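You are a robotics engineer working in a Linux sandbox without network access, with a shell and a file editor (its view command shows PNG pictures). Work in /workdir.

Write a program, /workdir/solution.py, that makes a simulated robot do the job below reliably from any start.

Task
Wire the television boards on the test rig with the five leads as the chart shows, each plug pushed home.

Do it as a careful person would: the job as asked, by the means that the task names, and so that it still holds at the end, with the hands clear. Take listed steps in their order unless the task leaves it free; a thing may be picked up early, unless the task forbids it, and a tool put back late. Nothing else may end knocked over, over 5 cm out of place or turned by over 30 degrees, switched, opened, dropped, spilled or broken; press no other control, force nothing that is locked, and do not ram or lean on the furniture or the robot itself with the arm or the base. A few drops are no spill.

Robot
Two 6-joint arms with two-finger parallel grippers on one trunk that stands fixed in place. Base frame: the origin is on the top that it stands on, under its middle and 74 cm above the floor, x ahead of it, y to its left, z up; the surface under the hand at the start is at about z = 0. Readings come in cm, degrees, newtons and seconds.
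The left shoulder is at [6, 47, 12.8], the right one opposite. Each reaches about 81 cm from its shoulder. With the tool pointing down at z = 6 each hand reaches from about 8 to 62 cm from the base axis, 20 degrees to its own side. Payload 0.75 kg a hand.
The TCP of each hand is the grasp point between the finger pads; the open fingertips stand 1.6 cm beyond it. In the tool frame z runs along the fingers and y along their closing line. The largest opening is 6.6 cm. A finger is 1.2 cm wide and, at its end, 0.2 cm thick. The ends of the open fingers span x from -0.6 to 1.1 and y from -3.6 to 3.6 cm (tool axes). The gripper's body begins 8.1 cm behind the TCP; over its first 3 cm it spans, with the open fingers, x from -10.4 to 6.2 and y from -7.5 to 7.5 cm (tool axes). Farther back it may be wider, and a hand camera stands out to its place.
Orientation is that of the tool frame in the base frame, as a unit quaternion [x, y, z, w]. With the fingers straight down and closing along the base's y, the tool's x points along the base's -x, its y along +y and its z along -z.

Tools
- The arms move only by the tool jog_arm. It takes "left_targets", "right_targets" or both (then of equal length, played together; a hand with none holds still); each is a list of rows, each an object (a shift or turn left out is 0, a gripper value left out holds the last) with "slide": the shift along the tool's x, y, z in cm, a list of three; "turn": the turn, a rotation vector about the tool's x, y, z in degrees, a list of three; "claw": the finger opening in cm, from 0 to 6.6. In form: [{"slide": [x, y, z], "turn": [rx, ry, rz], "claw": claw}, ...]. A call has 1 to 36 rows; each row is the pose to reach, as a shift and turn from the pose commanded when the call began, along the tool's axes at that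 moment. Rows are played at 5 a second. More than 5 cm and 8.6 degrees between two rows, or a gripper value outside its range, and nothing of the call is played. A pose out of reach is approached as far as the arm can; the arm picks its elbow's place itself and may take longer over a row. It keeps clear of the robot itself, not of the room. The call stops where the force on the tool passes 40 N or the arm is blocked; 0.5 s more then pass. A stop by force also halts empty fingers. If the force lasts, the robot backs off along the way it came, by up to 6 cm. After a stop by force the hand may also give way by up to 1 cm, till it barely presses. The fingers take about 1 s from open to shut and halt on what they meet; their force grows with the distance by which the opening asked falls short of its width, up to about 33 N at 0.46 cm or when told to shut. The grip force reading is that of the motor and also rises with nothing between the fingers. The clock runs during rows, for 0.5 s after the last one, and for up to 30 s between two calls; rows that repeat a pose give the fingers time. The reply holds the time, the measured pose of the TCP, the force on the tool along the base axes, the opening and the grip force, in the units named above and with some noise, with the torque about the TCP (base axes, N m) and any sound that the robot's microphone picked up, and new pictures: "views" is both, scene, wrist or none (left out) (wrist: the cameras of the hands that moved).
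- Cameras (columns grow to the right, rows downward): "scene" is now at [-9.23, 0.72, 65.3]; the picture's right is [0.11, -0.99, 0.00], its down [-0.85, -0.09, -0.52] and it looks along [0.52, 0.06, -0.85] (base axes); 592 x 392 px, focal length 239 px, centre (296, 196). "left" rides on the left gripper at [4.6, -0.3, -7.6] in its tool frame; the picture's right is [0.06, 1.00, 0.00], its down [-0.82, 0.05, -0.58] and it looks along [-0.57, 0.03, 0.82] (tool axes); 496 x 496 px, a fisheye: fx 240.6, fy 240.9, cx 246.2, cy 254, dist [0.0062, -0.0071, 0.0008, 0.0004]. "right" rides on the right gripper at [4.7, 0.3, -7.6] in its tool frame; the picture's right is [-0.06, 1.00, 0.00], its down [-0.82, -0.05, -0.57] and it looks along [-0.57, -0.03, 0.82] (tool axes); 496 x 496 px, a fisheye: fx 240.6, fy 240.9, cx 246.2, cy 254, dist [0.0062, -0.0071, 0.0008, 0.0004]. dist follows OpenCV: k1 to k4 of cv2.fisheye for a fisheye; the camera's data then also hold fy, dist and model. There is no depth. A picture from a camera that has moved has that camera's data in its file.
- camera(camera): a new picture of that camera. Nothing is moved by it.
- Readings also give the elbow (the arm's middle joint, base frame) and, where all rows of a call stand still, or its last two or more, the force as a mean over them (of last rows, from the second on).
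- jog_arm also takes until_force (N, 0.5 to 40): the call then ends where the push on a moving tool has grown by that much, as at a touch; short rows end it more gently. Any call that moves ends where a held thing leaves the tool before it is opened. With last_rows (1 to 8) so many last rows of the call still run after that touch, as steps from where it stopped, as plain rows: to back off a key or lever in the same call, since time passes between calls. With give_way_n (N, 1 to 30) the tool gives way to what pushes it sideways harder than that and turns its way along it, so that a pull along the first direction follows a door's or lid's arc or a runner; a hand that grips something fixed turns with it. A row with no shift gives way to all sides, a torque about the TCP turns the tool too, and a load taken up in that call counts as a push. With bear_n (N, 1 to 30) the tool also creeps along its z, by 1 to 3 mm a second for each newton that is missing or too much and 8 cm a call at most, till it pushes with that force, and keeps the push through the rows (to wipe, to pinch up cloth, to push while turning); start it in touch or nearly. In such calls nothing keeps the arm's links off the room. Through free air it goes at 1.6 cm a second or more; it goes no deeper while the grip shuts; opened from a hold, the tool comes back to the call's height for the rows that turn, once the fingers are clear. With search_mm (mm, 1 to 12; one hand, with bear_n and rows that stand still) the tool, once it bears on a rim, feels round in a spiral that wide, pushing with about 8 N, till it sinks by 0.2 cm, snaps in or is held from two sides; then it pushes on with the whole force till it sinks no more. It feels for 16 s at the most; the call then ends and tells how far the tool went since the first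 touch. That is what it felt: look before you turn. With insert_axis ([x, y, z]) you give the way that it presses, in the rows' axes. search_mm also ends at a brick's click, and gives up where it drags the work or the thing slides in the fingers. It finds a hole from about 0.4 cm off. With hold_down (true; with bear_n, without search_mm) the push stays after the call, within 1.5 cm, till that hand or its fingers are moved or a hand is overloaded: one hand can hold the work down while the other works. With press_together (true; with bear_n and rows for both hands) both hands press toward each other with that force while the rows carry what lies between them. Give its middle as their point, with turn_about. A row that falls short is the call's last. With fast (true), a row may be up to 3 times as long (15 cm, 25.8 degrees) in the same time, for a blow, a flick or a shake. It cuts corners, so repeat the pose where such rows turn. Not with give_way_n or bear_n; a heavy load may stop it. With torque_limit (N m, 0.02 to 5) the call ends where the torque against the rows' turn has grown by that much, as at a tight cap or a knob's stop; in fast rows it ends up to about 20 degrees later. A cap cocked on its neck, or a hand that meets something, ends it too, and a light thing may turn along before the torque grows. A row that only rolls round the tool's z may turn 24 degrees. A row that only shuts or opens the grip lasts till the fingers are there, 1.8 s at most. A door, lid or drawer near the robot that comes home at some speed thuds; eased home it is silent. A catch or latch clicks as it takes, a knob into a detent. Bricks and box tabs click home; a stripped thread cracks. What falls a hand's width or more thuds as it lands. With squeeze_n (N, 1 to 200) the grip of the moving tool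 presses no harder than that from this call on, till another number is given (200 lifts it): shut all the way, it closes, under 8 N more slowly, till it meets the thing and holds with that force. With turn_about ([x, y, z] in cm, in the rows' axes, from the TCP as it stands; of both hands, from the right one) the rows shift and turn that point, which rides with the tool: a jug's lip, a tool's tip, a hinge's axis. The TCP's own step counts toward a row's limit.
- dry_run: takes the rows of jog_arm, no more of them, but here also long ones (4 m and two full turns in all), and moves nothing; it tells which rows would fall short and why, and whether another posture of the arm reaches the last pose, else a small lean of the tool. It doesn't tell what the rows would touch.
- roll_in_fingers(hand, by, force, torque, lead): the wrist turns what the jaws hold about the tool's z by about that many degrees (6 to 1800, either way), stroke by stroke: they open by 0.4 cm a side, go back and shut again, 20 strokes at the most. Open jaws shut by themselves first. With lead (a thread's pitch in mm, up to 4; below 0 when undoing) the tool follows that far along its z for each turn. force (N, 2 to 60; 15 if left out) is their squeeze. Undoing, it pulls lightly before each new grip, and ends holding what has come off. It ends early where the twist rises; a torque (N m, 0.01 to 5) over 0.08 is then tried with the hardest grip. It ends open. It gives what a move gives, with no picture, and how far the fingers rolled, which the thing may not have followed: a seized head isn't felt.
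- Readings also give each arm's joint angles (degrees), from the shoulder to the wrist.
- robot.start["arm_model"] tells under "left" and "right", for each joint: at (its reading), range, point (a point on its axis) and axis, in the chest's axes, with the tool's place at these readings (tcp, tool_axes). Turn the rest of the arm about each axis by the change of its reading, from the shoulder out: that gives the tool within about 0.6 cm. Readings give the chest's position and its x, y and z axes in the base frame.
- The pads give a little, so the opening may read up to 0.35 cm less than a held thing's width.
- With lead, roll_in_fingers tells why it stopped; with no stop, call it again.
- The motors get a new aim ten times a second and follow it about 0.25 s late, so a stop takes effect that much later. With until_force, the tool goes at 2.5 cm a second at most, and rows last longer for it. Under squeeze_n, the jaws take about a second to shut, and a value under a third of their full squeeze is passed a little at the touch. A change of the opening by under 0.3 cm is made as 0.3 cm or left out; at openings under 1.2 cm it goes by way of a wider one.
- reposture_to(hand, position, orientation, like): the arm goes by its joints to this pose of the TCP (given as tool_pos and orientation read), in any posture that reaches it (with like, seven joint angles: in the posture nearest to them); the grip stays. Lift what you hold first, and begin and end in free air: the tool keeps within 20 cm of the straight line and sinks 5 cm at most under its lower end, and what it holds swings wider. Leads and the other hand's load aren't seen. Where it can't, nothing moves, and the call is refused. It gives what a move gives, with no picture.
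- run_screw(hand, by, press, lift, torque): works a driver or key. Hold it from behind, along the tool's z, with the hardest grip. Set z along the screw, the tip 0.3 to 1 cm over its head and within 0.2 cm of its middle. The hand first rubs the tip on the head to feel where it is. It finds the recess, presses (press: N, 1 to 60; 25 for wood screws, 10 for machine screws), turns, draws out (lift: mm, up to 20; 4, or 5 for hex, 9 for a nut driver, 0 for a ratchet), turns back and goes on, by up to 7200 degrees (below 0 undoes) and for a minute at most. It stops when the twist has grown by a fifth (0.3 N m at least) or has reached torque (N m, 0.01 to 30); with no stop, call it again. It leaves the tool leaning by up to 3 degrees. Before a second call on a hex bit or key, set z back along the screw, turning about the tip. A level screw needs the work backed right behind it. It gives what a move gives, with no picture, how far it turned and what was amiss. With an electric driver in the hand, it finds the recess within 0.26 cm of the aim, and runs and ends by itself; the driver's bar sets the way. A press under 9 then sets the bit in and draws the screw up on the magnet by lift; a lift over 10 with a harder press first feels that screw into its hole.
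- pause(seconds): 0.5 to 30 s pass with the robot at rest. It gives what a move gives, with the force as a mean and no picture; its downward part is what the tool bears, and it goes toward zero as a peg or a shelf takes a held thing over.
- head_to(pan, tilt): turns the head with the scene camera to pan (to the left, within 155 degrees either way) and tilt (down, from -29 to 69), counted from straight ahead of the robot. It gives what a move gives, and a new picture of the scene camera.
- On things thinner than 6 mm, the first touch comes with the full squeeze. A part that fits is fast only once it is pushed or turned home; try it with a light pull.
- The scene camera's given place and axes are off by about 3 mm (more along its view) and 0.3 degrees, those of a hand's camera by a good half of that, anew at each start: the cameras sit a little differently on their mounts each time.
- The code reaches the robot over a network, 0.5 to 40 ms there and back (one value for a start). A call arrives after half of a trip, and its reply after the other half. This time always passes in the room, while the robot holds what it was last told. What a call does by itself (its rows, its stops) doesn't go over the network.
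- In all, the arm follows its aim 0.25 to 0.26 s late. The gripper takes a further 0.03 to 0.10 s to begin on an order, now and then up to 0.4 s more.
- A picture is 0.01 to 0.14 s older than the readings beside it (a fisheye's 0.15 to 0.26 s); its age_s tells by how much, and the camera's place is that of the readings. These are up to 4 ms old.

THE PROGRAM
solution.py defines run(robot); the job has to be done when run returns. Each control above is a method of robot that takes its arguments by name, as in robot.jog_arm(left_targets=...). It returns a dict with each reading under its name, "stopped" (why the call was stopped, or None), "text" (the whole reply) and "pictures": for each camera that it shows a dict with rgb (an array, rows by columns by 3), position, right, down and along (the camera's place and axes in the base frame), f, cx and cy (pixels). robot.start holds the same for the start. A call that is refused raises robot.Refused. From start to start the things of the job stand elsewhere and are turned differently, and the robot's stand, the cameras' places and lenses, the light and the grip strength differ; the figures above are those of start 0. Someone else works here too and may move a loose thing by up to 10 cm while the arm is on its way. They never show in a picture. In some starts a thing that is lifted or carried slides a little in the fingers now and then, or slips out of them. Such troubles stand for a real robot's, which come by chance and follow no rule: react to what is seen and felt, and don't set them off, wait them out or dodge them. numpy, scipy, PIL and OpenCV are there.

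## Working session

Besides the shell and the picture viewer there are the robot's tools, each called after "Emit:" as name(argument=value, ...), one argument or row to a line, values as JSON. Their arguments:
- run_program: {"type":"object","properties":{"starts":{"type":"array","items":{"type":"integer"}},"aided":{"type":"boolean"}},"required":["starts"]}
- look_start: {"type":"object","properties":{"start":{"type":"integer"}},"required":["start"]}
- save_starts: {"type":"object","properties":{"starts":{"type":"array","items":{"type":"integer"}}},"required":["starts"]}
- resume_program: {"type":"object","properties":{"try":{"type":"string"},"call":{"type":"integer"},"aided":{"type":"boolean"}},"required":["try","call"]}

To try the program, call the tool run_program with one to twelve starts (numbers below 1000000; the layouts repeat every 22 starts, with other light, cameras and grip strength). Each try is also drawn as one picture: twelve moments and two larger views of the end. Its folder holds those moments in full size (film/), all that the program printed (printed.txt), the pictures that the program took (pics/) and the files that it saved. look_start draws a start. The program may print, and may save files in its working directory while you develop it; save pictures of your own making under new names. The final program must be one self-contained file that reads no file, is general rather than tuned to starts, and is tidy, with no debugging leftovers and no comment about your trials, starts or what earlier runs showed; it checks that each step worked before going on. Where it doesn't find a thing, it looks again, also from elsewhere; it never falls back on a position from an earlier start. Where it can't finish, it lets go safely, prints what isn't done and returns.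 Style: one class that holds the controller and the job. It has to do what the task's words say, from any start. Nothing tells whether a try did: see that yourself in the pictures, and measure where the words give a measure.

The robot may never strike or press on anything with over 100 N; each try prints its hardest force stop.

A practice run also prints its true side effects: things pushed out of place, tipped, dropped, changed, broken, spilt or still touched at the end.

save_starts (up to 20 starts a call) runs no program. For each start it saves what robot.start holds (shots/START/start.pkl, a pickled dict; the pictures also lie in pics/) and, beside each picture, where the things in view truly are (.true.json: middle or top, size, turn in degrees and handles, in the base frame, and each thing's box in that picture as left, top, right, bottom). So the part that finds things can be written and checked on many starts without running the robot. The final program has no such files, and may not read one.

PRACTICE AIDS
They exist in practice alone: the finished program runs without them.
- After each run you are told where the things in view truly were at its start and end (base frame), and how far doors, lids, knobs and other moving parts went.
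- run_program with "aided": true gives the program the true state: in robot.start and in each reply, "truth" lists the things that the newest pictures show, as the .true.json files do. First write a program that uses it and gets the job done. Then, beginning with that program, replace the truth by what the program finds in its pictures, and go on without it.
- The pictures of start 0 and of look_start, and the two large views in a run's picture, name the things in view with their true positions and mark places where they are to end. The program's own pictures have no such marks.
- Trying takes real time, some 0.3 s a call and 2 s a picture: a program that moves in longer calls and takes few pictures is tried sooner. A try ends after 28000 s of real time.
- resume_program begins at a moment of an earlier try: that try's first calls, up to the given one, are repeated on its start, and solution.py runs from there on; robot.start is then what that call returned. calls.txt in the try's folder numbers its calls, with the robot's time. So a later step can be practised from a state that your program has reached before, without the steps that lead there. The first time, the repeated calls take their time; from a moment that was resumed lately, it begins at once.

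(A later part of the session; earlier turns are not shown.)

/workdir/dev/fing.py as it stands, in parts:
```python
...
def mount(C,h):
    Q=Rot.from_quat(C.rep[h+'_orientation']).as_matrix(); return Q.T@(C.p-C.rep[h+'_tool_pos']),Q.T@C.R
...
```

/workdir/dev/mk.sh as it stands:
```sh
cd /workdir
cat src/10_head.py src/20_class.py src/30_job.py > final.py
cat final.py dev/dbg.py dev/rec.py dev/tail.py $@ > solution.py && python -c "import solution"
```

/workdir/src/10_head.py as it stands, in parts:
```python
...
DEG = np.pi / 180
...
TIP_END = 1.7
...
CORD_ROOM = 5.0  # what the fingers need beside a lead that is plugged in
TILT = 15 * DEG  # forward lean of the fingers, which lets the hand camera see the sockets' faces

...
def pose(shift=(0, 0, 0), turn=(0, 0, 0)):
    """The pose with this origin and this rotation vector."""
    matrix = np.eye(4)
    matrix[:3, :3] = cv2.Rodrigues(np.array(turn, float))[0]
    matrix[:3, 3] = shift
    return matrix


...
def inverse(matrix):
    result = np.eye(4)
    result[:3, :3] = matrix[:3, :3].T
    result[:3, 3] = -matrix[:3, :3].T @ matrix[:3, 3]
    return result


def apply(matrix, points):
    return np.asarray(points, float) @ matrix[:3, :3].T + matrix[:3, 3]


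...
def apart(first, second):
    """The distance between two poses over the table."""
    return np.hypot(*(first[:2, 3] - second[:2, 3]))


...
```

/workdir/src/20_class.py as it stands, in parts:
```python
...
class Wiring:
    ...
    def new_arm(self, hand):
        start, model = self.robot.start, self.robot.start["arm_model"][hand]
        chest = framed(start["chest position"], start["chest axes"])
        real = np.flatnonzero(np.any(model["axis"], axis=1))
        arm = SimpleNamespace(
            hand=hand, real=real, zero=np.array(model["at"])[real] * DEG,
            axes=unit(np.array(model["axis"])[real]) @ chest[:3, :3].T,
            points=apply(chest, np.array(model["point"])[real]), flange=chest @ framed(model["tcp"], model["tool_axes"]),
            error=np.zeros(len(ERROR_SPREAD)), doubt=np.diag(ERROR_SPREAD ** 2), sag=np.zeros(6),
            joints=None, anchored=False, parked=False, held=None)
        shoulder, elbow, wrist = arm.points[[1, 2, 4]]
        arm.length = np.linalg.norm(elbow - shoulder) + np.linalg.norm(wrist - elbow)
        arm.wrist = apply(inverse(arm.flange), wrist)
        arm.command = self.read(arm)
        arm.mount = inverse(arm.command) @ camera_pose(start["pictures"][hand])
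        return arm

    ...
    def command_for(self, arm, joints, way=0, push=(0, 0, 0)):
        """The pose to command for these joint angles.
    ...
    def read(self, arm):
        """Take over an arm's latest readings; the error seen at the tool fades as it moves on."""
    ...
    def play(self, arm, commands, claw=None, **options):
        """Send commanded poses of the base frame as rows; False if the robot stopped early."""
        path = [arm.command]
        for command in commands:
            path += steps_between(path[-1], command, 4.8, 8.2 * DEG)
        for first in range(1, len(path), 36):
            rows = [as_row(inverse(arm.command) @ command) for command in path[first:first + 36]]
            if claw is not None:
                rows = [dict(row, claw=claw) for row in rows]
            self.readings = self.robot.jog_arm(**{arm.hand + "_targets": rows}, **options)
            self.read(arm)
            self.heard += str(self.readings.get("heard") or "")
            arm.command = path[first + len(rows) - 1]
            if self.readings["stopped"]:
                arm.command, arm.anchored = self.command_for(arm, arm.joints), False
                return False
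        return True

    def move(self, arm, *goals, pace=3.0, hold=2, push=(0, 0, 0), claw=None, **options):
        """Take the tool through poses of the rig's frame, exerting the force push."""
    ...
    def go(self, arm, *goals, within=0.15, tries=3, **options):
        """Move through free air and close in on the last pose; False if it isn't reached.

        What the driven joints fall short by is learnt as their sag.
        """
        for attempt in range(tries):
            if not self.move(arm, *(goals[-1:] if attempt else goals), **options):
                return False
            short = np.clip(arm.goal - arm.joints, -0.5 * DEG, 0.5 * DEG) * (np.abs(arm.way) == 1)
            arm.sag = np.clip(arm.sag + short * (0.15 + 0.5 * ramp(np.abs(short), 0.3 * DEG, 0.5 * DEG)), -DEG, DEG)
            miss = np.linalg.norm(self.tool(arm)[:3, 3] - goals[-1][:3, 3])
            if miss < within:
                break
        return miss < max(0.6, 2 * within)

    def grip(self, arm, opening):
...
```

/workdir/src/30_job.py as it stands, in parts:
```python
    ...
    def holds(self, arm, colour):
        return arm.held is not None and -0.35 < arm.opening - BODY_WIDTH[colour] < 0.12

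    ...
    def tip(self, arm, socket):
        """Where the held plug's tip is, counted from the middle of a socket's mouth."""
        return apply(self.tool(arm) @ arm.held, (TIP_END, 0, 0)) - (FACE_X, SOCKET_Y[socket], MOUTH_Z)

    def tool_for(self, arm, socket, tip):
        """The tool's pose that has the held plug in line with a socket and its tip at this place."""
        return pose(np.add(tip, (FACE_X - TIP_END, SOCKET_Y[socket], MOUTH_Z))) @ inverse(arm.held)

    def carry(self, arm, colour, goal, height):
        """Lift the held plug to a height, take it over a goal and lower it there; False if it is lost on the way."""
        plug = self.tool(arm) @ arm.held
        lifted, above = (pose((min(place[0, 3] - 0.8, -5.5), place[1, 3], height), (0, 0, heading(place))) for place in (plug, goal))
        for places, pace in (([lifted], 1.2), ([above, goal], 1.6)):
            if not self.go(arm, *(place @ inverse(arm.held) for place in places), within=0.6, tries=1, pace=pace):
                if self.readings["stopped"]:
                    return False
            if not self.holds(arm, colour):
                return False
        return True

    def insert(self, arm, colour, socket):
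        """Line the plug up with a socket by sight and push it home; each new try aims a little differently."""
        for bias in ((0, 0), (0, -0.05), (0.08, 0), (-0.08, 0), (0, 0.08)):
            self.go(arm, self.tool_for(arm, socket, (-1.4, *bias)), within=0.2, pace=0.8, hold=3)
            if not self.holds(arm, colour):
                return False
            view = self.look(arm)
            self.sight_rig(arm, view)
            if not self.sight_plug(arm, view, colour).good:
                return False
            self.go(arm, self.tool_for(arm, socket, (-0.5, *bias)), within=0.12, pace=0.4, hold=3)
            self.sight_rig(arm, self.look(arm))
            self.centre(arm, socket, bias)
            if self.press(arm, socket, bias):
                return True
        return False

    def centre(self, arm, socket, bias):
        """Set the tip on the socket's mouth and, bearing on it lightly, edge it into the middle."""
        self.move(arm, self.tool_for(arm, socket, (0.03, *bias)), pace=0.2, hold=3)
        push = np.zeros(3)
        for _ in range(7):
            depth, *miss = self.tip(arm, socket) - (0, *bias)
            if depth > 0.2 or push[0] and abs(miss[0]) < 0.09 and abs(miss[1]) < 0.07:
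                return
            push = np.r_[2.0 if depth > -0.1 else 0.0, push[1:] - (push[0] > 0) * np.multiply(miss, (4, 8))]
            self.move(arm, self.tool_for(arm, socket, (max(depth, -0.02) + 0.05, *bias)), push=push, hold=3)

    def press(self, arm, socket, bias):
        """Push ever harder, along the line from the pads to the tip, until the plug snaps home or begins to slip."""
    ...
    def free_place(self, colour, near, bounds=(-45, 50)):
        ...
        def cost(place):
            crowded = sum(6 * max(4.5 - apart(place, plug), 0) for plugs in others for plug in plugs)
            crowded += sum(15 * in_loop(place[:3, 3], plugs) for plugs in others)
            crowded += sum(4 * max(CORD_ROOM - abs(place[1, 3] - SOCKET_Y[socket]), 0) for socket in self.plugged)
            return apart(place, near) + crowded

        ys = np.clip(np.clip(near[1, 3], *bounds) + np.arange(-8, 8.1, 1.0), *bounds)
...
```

View /workdir/dev/v/a.png

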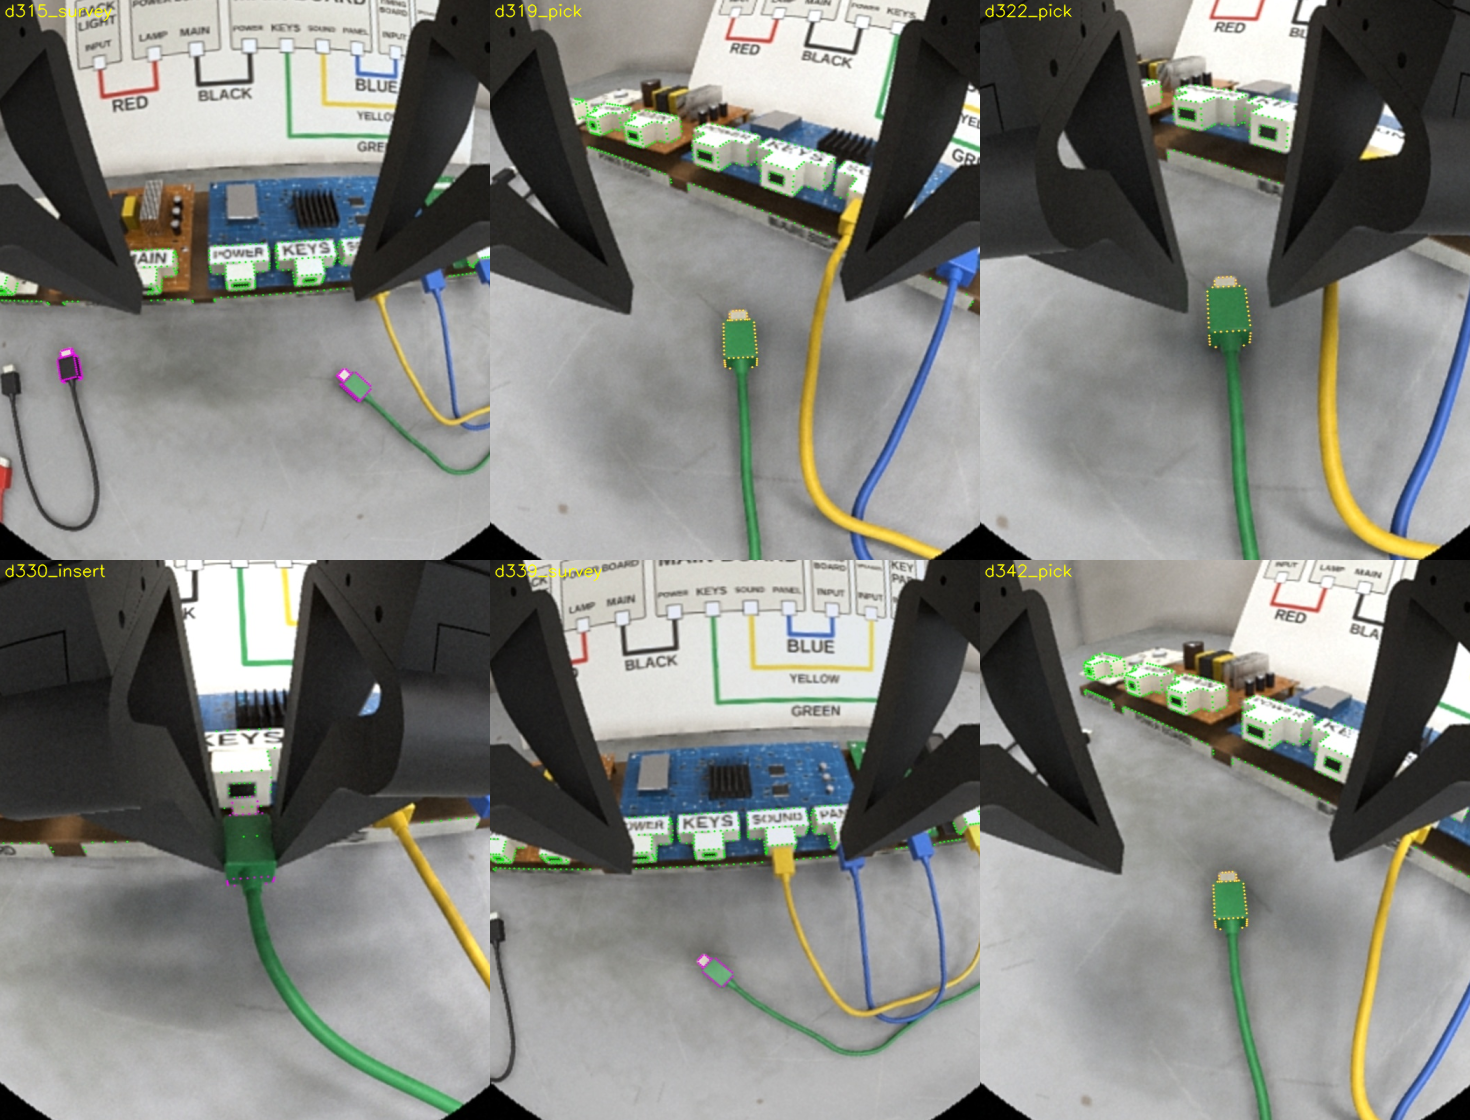

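```bash
cd /workdir && cp -r src dev/src_013 && python - <<'E'
import re
def sub(f,a,b):
    s=open(f).read(); assert s.count(a)==1,(f,a,s.count(a)); open(f,'w').write(s.replace(a,b))
H,C,J='src/10_head.py','src/20_class.py','src/30_job.py'
sub(C,'''        """Send commanded poses of the base frame as rows; False if the robot stopped early."""''','''        """Send commanded poses of the base frame as rows; False if the robot stopped early or fell short."""''')
sub(C,'''            if self.readings["stopped"]:
                arm.command, arm.anchored = self.command_for(arm, arm.joints), False
                return False
''','''            arm.halted = bool(self.readings["stopped"]) or "out of reach" in self.readings["text"]
            if arm.halted:
                arm.command, arm.anchored = self.command_for(arm, arm.joints), False
                return False
''')
sub(C,"joints=None, anchored=False, parked=False, held=None)","joints=None, anchored=False, halted=False, parked=False, held=None)")
sub(C,'''        return miss < max(0.6, 2 * within)
''','''        reached = miss < max(0.6, 2 * within)
        arm.anchored &= reached
        return reached
''')
sub(J,'''            if not self.go(arm, *(place @ inverse(arm.held) for place in places), within=0.6, tries=1, pace=pace):
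                if self.readings["stopped"]:
                    return False
            if not self.holds(arm, colour):
                return False
''','''            self.go(arm, *(place @ inverse(arm.held) for place in places), within=0.6, tries=1, pace=pace)
            if arm.halted or not self.holds(arm, colour):
                return False
''')
sub(J,'''            return apart(place, near) + crowded
''','''            crowded += sum(10 * max(BASE_ROOM - apart(place, self.to_rig @ pose(arm.points[0])), 0) for arm in self.arms.values())
            return apart(place, near) + crowded
''')
sub(H,'''TILT = 15 * DEG ''','''BASE_ROOM = 23.0  # nearer than this to its own base, a hand may not get down to the table
TILT = 15 * DEG ''')
sub(J,'''        for bias in ((0, 0), (0, -0.05), (0.08, 0), (-0.08, 0), (0, 0.08)):''','''        for bias in ((0, 0), (0, -0.03), (0.08, 0), (-0.08, 0), (0, 0.08), (0, -0.1)):''')
sub(J,'''            self.centre(arm, socket, bias)
            if self.press(arm, socket, bias):
                return True
        return False

    def centre(self, arm, socket, bias):
        """Set the tip on the socket's mouth and, bearing on it lightly, edge it into the middle."""
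        self.move(arm, self.tool_for(arm, socket, (0.03, *bias)), pace=0.2, hold=3)
        push = np.zeros(3)
        for _ in range(7):
            depth, *miss = self.tip(arm, socket) - (0, *bias)
            if depth > 0.2 or push[0] and abs(miss[0]) < 0.09 and abs(miss[1]) < 0.07:
                return
            push = np.r_[2.0 if depth > -0.1 else 0.0, push[1:] - (push[0] > 0) * np.multiply(miss, (4, 8))]
            self.move(arm, self.tool_for(arm, socket, (max(depth, -0.02) + 0.05, *bias)), push=push, hold=3)
''','''            depth = self.centre(arm, socket, bias)
            if depth > -0.17 and self.press(arm, socket, bias):
                return True
            self.correct_by_touch(arm, depth)
        return False

    def centre(self, arm, socket, bias):
        """Set the tip on the socket's mouth and, bearing on it lightly, edge it into the middle; how deep it then seems to be."""
        self.move(arm, self.tool_for(arm, socket, (0.03, *bias)), pace=0.2, hold=3)
        push = np.zeros(3)
        for step in range(7):
            depth, *miss = self.tip(arm, socket) - (0, *bias)
            if depth > 0.2 or step > 1 and depth < -0.17 or push[0] and abs(miss[0]) < 0.09 and abs(miss[1]) < 0.07:
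                break
            push = np.r_[2.0 if depth > -0.1 or step else 0.0, push[1:] - (push[0] > 0) * np.multiply(miss, (4, 8))]
            self.move(arm, self.tool_for(arm, socket, (max(depth, -0.02) + 0.05, *bias)), push=push, hold=3)
        return depth

    def correct_by_touch(self, arm, depth):
        """The tip met the socket's face at this seeming depth, so the plug is misjudged along the line of sight."""
        sight = apply(arm.held, (TIP_END, 0, 0)) - arm.mount[:3, 3]
        arm.held = pose(-0.8 * np.clip(depth, -0.45, 0.3) * sight / (sight @ arm.held[:3, 0])) @ arm.held
''')
E
sh dev/mk.sh
```

```text
(no output)
```

Emit:
run_program(
  starts=[3,1,2,4,5,6,10,12],
  aided=true,
)

```text
start 3: the program ran to its end; ended at 614 s after 457 calls; force stops 0; side effects: none; picture: runs/015_start3/film.png
truly, at the start (base frame, cm): red lead middle [9.7, 26.6, 0.3]; red plug middle [18.3, 29.2, 0.5], turned -95.0 degrees; red plug middle [17.6, 22.6, 0.5], turned -95.0 degrees; black lead middle [19.2, 21.5, 0.3]; black plug middle [26.8, 26.1, 0.5], turned -80.0 degrees; black plug middle [27.9, 19.7, 0.5], turned -80.0 degrees; blue lead middle [13.7, -13.9, 0.3]; blue plug middle [21.0, -8.9, 0.5], turned -76.0 degrees; blue plug middle [22.4, -14.9, 0.5], turned -75.0 degrees; yellow lead middle [10.5, -22.9, 0.4]; yellow plug middle [20.3, -21.8, 0.5], turned -119.0 degrees; yellow plug middle [16.8, -32.3, 0.5], turned -120.0 degrees; green lead middle [14.2, 3.6, 0.2]; green plug middle [23.2, 13.4, 0.5], turned -85.0 degrees; green plug middle [24.8, -4.5, 0.5], turned -85.0 degrees; wiring chart middle [55.7, 0.9, 11.5], turned -90.0 degrees
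truly, at the end (base frame, cm): red lead middle [22.8, 24.9, 3.1]; red plug middle [30.9, 29.0, 4.0], turned -90.0 degrees; red plug middle [31.0, 20.7, 4.0], turned -90.0 degrees; black lead middle [22.8, 11.2, 2.9]; black plug middle [30.9, 14.8, 4.0], turned -90.0 degrees; black plug middle [31.0, 7.5, 4.0], turned -90.0 degrees; blue lead middle [22.8, -11.3, 2.7]; blue plug middle [30.9, -8.1, 4.0], turned -90.0 degrees; blue plug middle [30.9, -14.4, 4.0], turned -90.0 degrees; yellow lead middle [22.5, -11.8, 2.9]; yellow plug middle [30.9, -2.9, 4.0], turned -90.0 degrees; yellow plug middle [30.9, -20.6, 4.0], turned -90.0 degrees; green lead middle [23.1, -12.1, 3.2]; green plug middle [30.9, 2.3, 4.0], turned -90.0 degrees; green plug middle [30.9, -26.4, 4.0], turned -90.0 degrees
2 -0.04 -0.01] yaw 0.4 roll 0.9 pitch -0.7
[449]  rig right ok 156 0.97 [-0.06 -0.03 -0.11] [-0.2   0.05  0.2 ] at [ -2.4  -17.15   9.92]
[449]  seated 7 home 44 0.88 [ 0.01 -0.01 -0.01] yaw 1.0 roll 2.3 pitch -0.4
[449]  seated 8 home 26 0.79 [ 0.02 -0.06 -0.02] yaw -2.5 roll -1.1 pitch -1.2
[454]  rig right ok 111 0.97 [-0.02 -0.07 -0.12] [-0.3   0.11 -0.08] at [ -2.66 -29.03  10.02]
[454]  seated 9 home 40 0.87 [-0.   -0.03  0.01] yaw 1.4 roll 2.4 pitch -1.5
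All five leads are plugged home.

start 1: the program ran to its end; ended at 680 s after 498 calls; force stops 0; side effects: none; picture: runs/015_start1/film.png
truly, at the start (base frame, cm): red lead middle [23.1, 44.5, 0.3]; red plug middle [31.8, 43.1, 0.5], turned -121.0 degrees; red plug middle [28.5, 37.5, 0.5], turned -121.0 degrees; black lead middle [28.8, 32.8, 0.3]; black plug middle [37.5, 30.7, 0.5], turned -127.0 degrees; black plug middle [33.6, 25.5, 0.5], turned -127.0 degrees; blue lead middle [29.7, -7.8, 0.3]; blue plug middle [38.3, -5.6, 0.5], turned -97.0 degrees; blue plug middle [37.5, -12.0, 0.5], turned -97.0 degrees; yellow lead middle [18.9, -23.9, 0.3]; yellow plug middle [27.1, -17.0, 0.5], turned -82.0 degrees; yellow plug middle [28.7, -28.4, 0.5], turned -82.0 degrees; green lead middle [27.2, 9.8, 0.2]; green plug middle [35.0, 20.7, 0.5], turned -78.0 degrees; green plug middle [38.7, 3.0, 0.5], turned -78.0 degrees; wiring chart middle [64.5, 12.0, 11.5], turned -90.0 degrees
truly, at the end (base frame, cm): red lead middle [32.9, 29.9, 2.7]; red plug middle [40.9, 34.0, 3.9], turned -90.0 degrees; red plug middle [40.9, 25.7, 3.9], turned -90.0 degrees; black lead middle [32.8, 15.9, 3.0]; black plug middle [41.0, 19.8, 4.0], turned -90.0 degrees; black plug middle [40.9, 12.5, 4.0], turned -90.0 degrees; blue lead middle [32.9, -6.2, 2.1]; blue plug middle [40.9, -3.1, 3.9], turned -90.0 degrees; blue plug middle [40.9, -9.4, 3.9], turned -90.0 degrees; yellow lead middle [32.6, -6.8, 2.3]; yellow plug middle [40.9, 2.1, 3.9], turned -90.0 degrees; yellow plug middle [40.9, -15.6, 3.9], turned -92.0 degrees; green lead middle [33.1, -7.1, 2.7]; green plug middle [40.9, 7.3, 3.9], turned -90.0 degrees; green plug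 middle [40.9, -21.4, 3.9], turned -90.0 degrees; battery rest middle [11.9, -75.0, 0.6], turned -90.0 degrees
 [-0.05 -0.02 -0.04] yaw 0.3 roll 1.3 pitch 1.9
[490]  rig right ok 146 0.94 [-0.05 -0.03 -0.02] [-0.08 -0.17  0.13] at [ -2.54 -17.17  10.04]
[490]  seated 7 home 43 0.86 [-0.05 -0.05  0.  ] yaw 1.7 roll 1.7 pitch 1.0
[490]  seated 8 home 28 0.85 [-0.04 -0.01 -0.04] yaw -2.2 roll 0.5 pitch 0.8
[495]  rig right ok 106 0.95 [-0.01  0.   -0.06] [-0.03  0.09  0.06] at [ -2.29 -29.24  10.06]
[495]  seated 9 home 33 1.0 [-0.03 -0.01 -0.04] yaw 0.2 roll 0.1 pitch 0.8
All five leads are plugged home.

start 2: the program ran to its end; ended at 560 s after 417 calls; force stops 0; side effects: none; picture: runs/015_start2/film.png
truly, at the start (base frame, cm): red lead middle [25.9, 30.9, 0.3]; red plug middle [34.8, 31.4, 0.5], turned -108.0 degrees; red plug middle [32.7, 25.2, 0.5], turned -108.0 degrees; black lead middle [18.7, 20.4, 0.3]; black plug middle [27.5, 21.5, 0.5], turned -105.0 degrees; black plug middle [25.9, 15.2, 0.5], turned -105.0 degrees; blue lead middle [24.6, -21.4, 0.3]; blue plug middle [32.6, -17.6, 0.5], turned -86.0 degrees; blue plug middle [33.1, -24.0, 0.5], turned -86.0 degrees; yellow lead middle [23.8, -34.6, 0.3]; yellow plug middle [31.8, -27.4, 0.5], turned -80.0 degrees; yellow plug middle [33.7, -38.8, 0.5], turned -80.0 degrees; green lead middle [18.1, -5.3, 0.2]; green plug middle [24.4, 6.4, 0.5], turned -70.0 degrees; green plug middle [30.4, -10.5, 0.5], turned -70.0 degrees; wiring chart middle [59.3, 1.1, 11.5], turned -89.0 degrees
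truly, at the end (base frame, cm): red lead middle [27.9, 19.9, 2.9]; red plug middle [36.0, 24.0, 4.0], turned -90.0 degrees; red plug middle [36.0, 15.7, 4.0], turned -90.0 degrees; black lead middle [27.8, 6.2, 3.0]; black plug middle [35.9, 9.8, 4.0], turned -90.0 degrees; black plug middle [36.0, 2.5, 4.0], turned -90.0 degrees; blue lead middle [27.8, -16.2, 2.6]; blue plug middle [35.9, -13.1, 3.9], turned -90.0 degrees; blue plug middle [35.9, -19.4, 3.9], turned -90.0 degrees; yellow lead middle [27.5, -16.9, 2.9]; yellow plug middle [35.9, -8.0, 4.0], turned -89.0 degrees; yellow plug middle [35.9, -25.6, 4.0], turned -90.0 degrees; green lead middle [28.0, -17.1, 3.2]; green plug middle [36.0, -2.7, 4.0], turned -90.0 degrees; green plug middle [35.9, -31.4, 4.0], turned -90.0 degrees
01 -0.05  0.  ] yaw 0.5 roll 0.6 pitch -0.8
[409]  rig right ok 144 0.94 [-0.1  -0.04 -0.07] [-0.09  0.1   0.19] at [ -2.64 -17.19   9.98]
[409]  seated 7 home 27 0.73 [-0.07 -0.06  0.02] yaw 1.8 roll 1.4 pitch 0.5
[409]  seated 8 home 24 0.73 [ 0.01 -0.07 -0.01] yaw -1.8 roll -1.1 pitch -0.0
[414]  rig right ok 102 0.94 [-0.03 -0.12 -0.16] [-0.24  0.33  0.13] at [ -2.52 -29.27   9.85]
[414]  seated 9 home 41 0.89 [ 0.01 -0.01  0.  ] yaw 2.2 roll 2.8 pitch -1.4
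All five leads are plugged home.

start 4: the program ran to its end; ended at 606 s after 443 calls; force stops 0; side effects: none; picture: runs/015_start4/film.png
truly, at the start (base frame, cm): red lead middle [28.7, 31.2, 0.3]; red plug middle [36.4, 35.4, 0.5], turned -83.0 degrees; red plug middle [37.2, 29.0, 0.5], turned -83.0 degrees; black lead middle [29.4, 8.2, 0.3]; black plug middle [35.2, 14.9, 0.5], turned -62.0 degrees; black plug middle [38.3, 9.2, 0.5], turned -62.0 degrees; blue lead middle [26.1, -21.2, 0.3]; blue plug middle [34.4, -18.1, 0.5], turned -90.0 degrees; blue plug middle [34.3, -24.6, 0.5], turned -90.0 degrees; yellow lead middle [26.2, -35.7, 0.3]; yellow plug middle [34.1, -28.5, 0.5], turned -80.0 degrees; yellow plug middle [36.1, -39.8, 0.5], turned -80.0 degrees; green lead middle [22.4, 1.7, 0.3]; green plug middle [31.9, 11.0, 0.5], turned -88.0 degrees; green plug middle [32.6, -6.8, 0.5], turned -88.0 degrees; wiring chart middle [66.0, -1.0, 11.5], turned -89.0 degrees
truly, at the end (base frame, cm): red lead middle [32.9, 19.9, 2.9]; red plug middle [40.9, 24.0, 3.9], turned -90.0 degrees; red plug middle [41.0, 15.7, 4.0], turned -90.0 degrees; black lead middle [32.8, 6.2, 3.0]; black plug middle [40.9, 9.8, 4.0], turned -90.0 degrees; black plug middle [40.9, 2.5, 4.0], turned -90.0 degrees; blue lead middle [32.9, -16.3, 2.2]; blue plug middle [40.9, -13.1, 3.9], turned -90.0 degrees; blue plug middle [40.9, -19.4, 3.9], turned -90.0 degrees; yellow lead middle [32.6, -16.8, 2.5]; yellow plug middle [40.9, -8.0, 4.0], turned -90.0 degrees; yellow plug middle [40.9, -25.6, 4.0], turned -90.0 degrees; green lead middle [33.0, -17.1, 2.9]; green plug middle [41.0, -2.7, 4.0], turned -90.0 degrees; green plug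 middle [40.9, -31.4, 4.0], turned -92.0 degrees
4 -0.03 -0.01] yaw 0.6 roll 0.3 pitch 0.4
[435]  rig right ok 145 0.97 [-0.06 -0.06 -0.14] [-0.13  0.15  0.12] at [ -2.46 -17.35   9.97]
[435]  seated 7 home 36 0.97 [-0.06 -0.03 -0.02] yaw -0.6 roll -1.4 pitch 1.7
[435]  seated 8 home 32 0.97 [ 0.02 -0.06 -0.02] yaw -0.8 roll -0.8 pitch -1.6
[440]  rig right ok 99 0.93 [-0.02 -0.09 -0.19] [-0.28  0.36  0.12] at [ -2.65 -29.19   9.83]
[440]  seated 9 home 32 0.97 [-0.    0.06 -0.01] yaw -2.3 roll 0.4 pitch -1.4
All five leads are plugged home.

start 5: the program ran to its end; ended at 562 s after 421 calls; force stops 0; side effects: none; picture: runs/015_start5/film.png
truly, at the start (base frame, cm): red lead middle [24.6, 41.8, 0.3]; red plug middle [33.0, 39.2, 0.5], turned -129.0 degrees; red plug middle [28.9, 34.1, 0.5], turned -129.0 degrees; black lead middle [11.2, 16.9, 0.3]; black plug middle [18.3, 22.3, 0.5], turned -74.0 degrees; black plug middle [20.1, 16.0, 0.5], turned -74.0 degrees; blue lead middle [17.4, -10.7, 0.3]; blue plug middle [26.0, -8.7, 0.5], turned -98.0 degrees; blue plug middle [25.1, -15.2, 0.5], turned -98.0 degrees; yellow lead middle [5.1, -22.0, 0.3]; yellow plug middle [15.4, -19.2, 0.5], turned -107.0 degrees; yellow plug middle [12.0, -30.2, 0.5], turned -107.0 degrees; green lead middle [18.1, 5.8, 0.2]; green plug middle [28.2, 15.3, 0.5], turned -91.0 degrees; green plug middle [27.8, -2.7, 0.5], turned -91.0 degrees; wiring chart middle [53.9, -1.7, 11.5], turned -90.0 degrees
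truly, at the end (base frame, cm): red lead middle [22.9, 24.9, 2.9]; red plug middle [31.0, 29.0, 4.0], turned -90.0 degrees; red plug middle [30.9, 20.7, 3.9], turned -90.0 degrees; black lead middle [22.8, 11.2, 3.0]; black plug middle [31.0, 14.8, 4.0], turned -90.0 degrees; black plug middle [30.9, 7.5, 4.0], turned -90.0 degrees; blue lead middle [22.9, -11.2, 2.2]; blue plug middle [30.9, -8.1, 3.9], turned -90.0 degrees; blue plug middle [30.9, -14.4, 3.9], turned -90.0 degrees; yellow lead middle [22.6, -11.8, 2.5]; yellow plug middle [30.9, -2.9, 4.0], turned -90.0 degrees; yellow plug middle [30.9, -20.6, 4.0], turned -90.0 degrees; green lead middle [23.1, -12.3, 2.9]; green plug middle [30.9, 2.3, 3.9], turned -90.0 degrees; green plug middle [30.9, -26.4, 4.0], turned -90.0 degrees
.01 -0.03 -0.01] yaw 0.2 roll 0.4 pitch 0.2
[413]  rig right ok 149 0.95 [-0.03 -0.04 -0.11] [-0.06  0.1   0.1 ] at [ -2.48 -17.31  10.01]
[413]  seated 7 home 36 0.97 [-0.06 -0.05  0.01] yaw 1.6 roll 1.4 pitch 0.4
[413]  seated 8 home 26 0.79 [ 0.04 -0.07 -0.02] yaw -1.8 roll -0.9 pitch -1.6
[418]  rig right ok 104 0.96 [-0.04 -0.08 -0.12] [-0.28  0.27  0.18] at [ -2.62 -29.16   9.87]
[418]  seated 9 home 42 0.91 [ 0.01 -0.02 -0.  ] yaw 1.5 roll 2.7 pitch -1.1
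All five leads are plugged home.

start 6: the program ran to its end; ended at 525 s after 392 calls; force stops 0; side effects: none; picture: runs/015_start6/film.png
truly, at the start (base frame, cm): red lead middle [17.6, 32.0, 0.3]; red plug middle [24.2, 37.8, 0.5], turned -71.0 degrees; red plug middle [26.4, 31.6, 0.5], turned -71.0 degrees; black lead middle [18.2, 21.4, 0.3]; black plug middle [26.3, 24.9, 0.5], turned -88.0 degrees; black plug middle [26.5, 18.4, 0.5], turned -88.0 degrees; blue lead middle [14.3, -7.0, 0.4]; blue plug middle [21.4, -1.4, 0.5], turned -74.0 degrees; blue plug middle [23.2, -8.7, 0.5], turned -78.0 degrees; yellow lead middle [15.5, -27.5, 0.3]; yellow plug middle [26.1, -26.6, 0.5], turned -117.0 degrees; yellow plug middle [20.8, -36.8, 0.5], turned -117.0 degrees; green lead middle [18.1, 5.2, 0.2]; green plug middle [28.3, 13.9, 0.5], turned -92.0 degrees; green plug middle [27.7, -4.1, 0.5], turned -91.0 degrees; wiring chart middle [54.7, 3.5, 11.5], turned -91.0 degrees
truly, at the end (base frame, cm): red lead middle [22.9, 24.9, 2.9]; red plug middle [31.0, 29.0, 4.0], turned -90.0 degrees; red plug middle [30.9, 20.7, 3.9], turned -90.0 degrees; black lead middle [22.8, 11.2, 3.0]; black plug middle [30.9, 14.8, 4.0], turned -90.0 degrees; black plug middle [31.0, 7.5, 4.0], turned -90.0 degrees; blue lead middle [22.9, -11.3, 2.3]; blue plug middle [30.9, -8.1, 3.9], turned -90.0 degrees; blue plug middle [30.9, -14.4, 4.0], turned -90.0 degrees; yellow lead middle [22.6, -11.7, 2.5]; yellow plug middle [30.9, -2.9, 4.0], turned -90.0 degrees; yellow plug middle [30.9, -20.6, 3.9], turned -90.0 degrees; green lead middle [23.1, -12.1, 2.9]; green plug middle [31.0, 2.3, 4.0], turned -90.0 degrees; green plug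 middle [30.9, -26.4, 3.9], turned -91.0 degrees
-0.03 -0.02 -0.02] yaw 0.4 roll 0.4 pitch 0.6
[384]  rig right ok 160 0.95 [-0.04  0.01 -0.08] [-0.04  0.06  0.04] at [ -2.39 -17.13  10.11]
[384]  seated 7 home 27 0.73 [-0.02 -0.04  0.02] yaw 1.3 roll 1.5 pitch -1.5
[384]  seated 8 home 27 0.82 [-0.01 -0.05 -0.03] yaw -2.1 roll -0.6 pitch 0.1
[389]  rig right ok 106 0.96 [ 0.02 -0.09 -0.09] [-0.37  0.12  0.06] at [ -2.56 -29.16  10.06]
[389]  seated 9 home 33 1.0 [-0.07 -0.04  0.01] yaw 1.0 roll 1.1 pitch 1.5
All five leads are plugged home.

start 10: the program ran to its end; ended at 605 s after 473 calls; force stops 0; side effects: none; picture: runs/015_start10/film.png
truly, at the start (base frame, cm): red lead middle [7.6, 31.3, 0.3]; red plug middle [15.1, 36.1, 0.5], turned -79.0 degrees; red plug middle [16.2, 29.7, 0.5], turned -79.0 degrees; black lead middle [18.4, 28.5, 0.3]; black plug middle [27.1, 30.4, 0.5], turned -99.0 degrees; black plug middle [26.0, 24.0, 0.5], turned -99.0 degrees; blue lead middle [14.2, -14.1, 0.4]; blue plug middle [22.3, -9.7, 0.5], turned -80.0 degrees; blue plug middle [22.2, -15.8, 0.6], turned -76.0 degrees; yellow lead middle [11.8, -23.6, 0.4]; yellow plug middle [21.6, -21.7, 0.5], turned -114.0 degrees; yellow plug middle [18.7, -32.1, 0.5], turned -110.0 degrees; green lead middle [15.3, 4.5, 0.2]; green plug middle [25.5, 13.0, 0.5], turned -93.0 degrees; green plug middle [24.7, -5.0, 0.5], turned -93.0 degrees; wiring chart middle [54.4, 1.7, 11.5], turned -90.0 degrees
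truly, at the end (base frame, cm): red lead middle [22.9, 24.9, 2.6]; red plug middle [31.0, 29.0, 4.0], turned -90.0 degrees; red plug middle [30.9, 20.7, 3.9], turned -90.0 degrees; black lead middle [22.8, 11.2, 3.0]; black plug middle [30.9, 14.8, 4.0], turned -90.0 degrees; black plug middle [31.0, 7.5, 4.0], turned -90.0 degrees; blue lead middle [24.6, -8.5, 2.5]; blue plug middle [30.9, -8.1, 3.9], turned -91.0 degrees; blue plug middle [30.9, -14.4, 4.0], turned -91.0 degrees; yellow lead middle [22.9, -12.3, 2.9]; yellow plug middle [30.9, -3.0, 4.0], turned -88.0 degrees; yellow plug middle [30.9, -20.6, 4.0], turned -90.0 degrees; green lead middle [23.1, -12.1, 3.2]; green plug middle [30.9, 2.3, 4.0], turned -90.0 degrees; green plug middle [30.9, -26.4, 4.0], turned -91.0 degrees
07  0.01 -0.04] yaw -0.2 roll 0.6 pitch 2.2
[465]  rig right ok 162 0.96 [-0.06 -0.02 -0.05] [-0.1  -0.04  0.02] at [ -2.49 -16.91  10.1 ]
[465]  seated 7 home 31 0.84 [-0.02 -0.03  0.02] yaw 1.2 roll 1.0 pitch -0.9
[465]  seated 8 home 32 0.97 [ 0.01 -0.06 -0.02] yaw -0.8 roll 0.3 pitch -0.3
[470]  rig right ok 104 0.96 [-0.01 -0.06 -0.09] [-0.16  0.05  0.11] at [ -2.51 -29.18   9.96]
[470]  seated 9 home 41 0.89 [-0.    0.    0.02] yaw 1.1 roll 2.7 pitch -2.3
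All five leads are plugged home.

start 12: the program ran to its end; ended at 674 s after 508 calls; force stops 0; side effects: none; picture: runs/015_start12/film.png
truly, at the start (base frame, cm): red lead middle [10.7, 23.6, 0.3]; red plug middle [17.6, 29.1, 0.5], turned -73.0 degrees; red plug middle [19.5, 22.9, 0.5], turned -73.0 degrees; black lead middle [17.2, 24.3, 0.4]; black plug middle [25.6, 27.6, 0.5], turned -95.0 degrees; black plug middle [25.0, 21.1, 0.5], turned -95.0 degrees; blue lead middle [19.2, -15.1, 0.3]; blue plug middle [27.2, -12.2, 0.5], turned -92.0 degrees; blue plug middle [27.7, -18.2, 0.5], turned -92.0 degrees; yellow lead middle [14.5, -26.0, 0.3]; yellow plug middle [24.7, -22.9, 0.5], turned -106.0 degrees; yellow plug middle [21.7, -34.0, 0.5], turned -106.0 degrees; green lead middle [13.8, -1.5, 0.2]; green plug middle [18.5, 10.8, 0.5], turned -63.0 degrees; green plug middle [26.5, -4.7, 0.5], turned -62.0 degrees; wiring chart middle [55.3, 5.3, 11.5], turned -92.0 degrees
truly, at the end (base frame, cm): red lead middle [22.9, 24.9, 2.9]; red plug middle [30.9, 29.0, 4.0], turned -90.0 degrees; red plug middle [30.9, 20.7, 3.9], turned -90.0 degrees; black lead middle [22.9, 10.6, 3.4]; black plug middle [31.0, 14.8, 4.0], turned -90.0 degrees; black plug middle [30.9, 7.5, 3.9], turned -90.0 degrees; blue lead middle [22.9, -11.2, 2.5]; blue plug middle [30.9, -8.1, 3.9], turned -90.0 degrees; blue plug middle [30.9, -14.4, 3.9], turned -90.0 degrees; yellow lead middle [22.6, -11.8, 2.7]; yellow plug middle [30.9, -3.0, 3.9], turned -90.0 degrees; yellow plug middle [30.9, -20.6, 3.9], turned -90.0 degrees; green lead middle [23.1, -12.1, 3.0]; green plug middle [30.9, 2.3, 3.9], turned -90.0 degrees; green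 plug middle [30.9, -26.4, 4.0], turned -90.0 degrees
02 -0.03 -0.02] yaw 0.5 roll 1.0 pitch -0.4
[500]  rig right ok 146 0.94 [-0.06 -0.02 -0.09] [-0.14  0.14  0.02] at [ -2.53 -17.14   9.86]
[500]  seated 7 home 41 0.82 [-0.01 -0.04  0.03] yaw 0.6 roll 1.2 pitch -3.2
[500]  seated 8 home 28 0.85 [ 0.03 -0.06 -0.03] yaw -2.5 roll -1.7 pitch -0.5
[505]  rig right ok 100 0.96 [-0.04 -0.09 -0.12] [-0.28  0.26  0.19] at [ -2.43 -29.15   9.81]
[505]  seated 9 home 33 1.0 [ 0.03 -0.   -0.01] yaw 0.2 roll 0.8 pitch -1.1
All five leads are plugged home.
```

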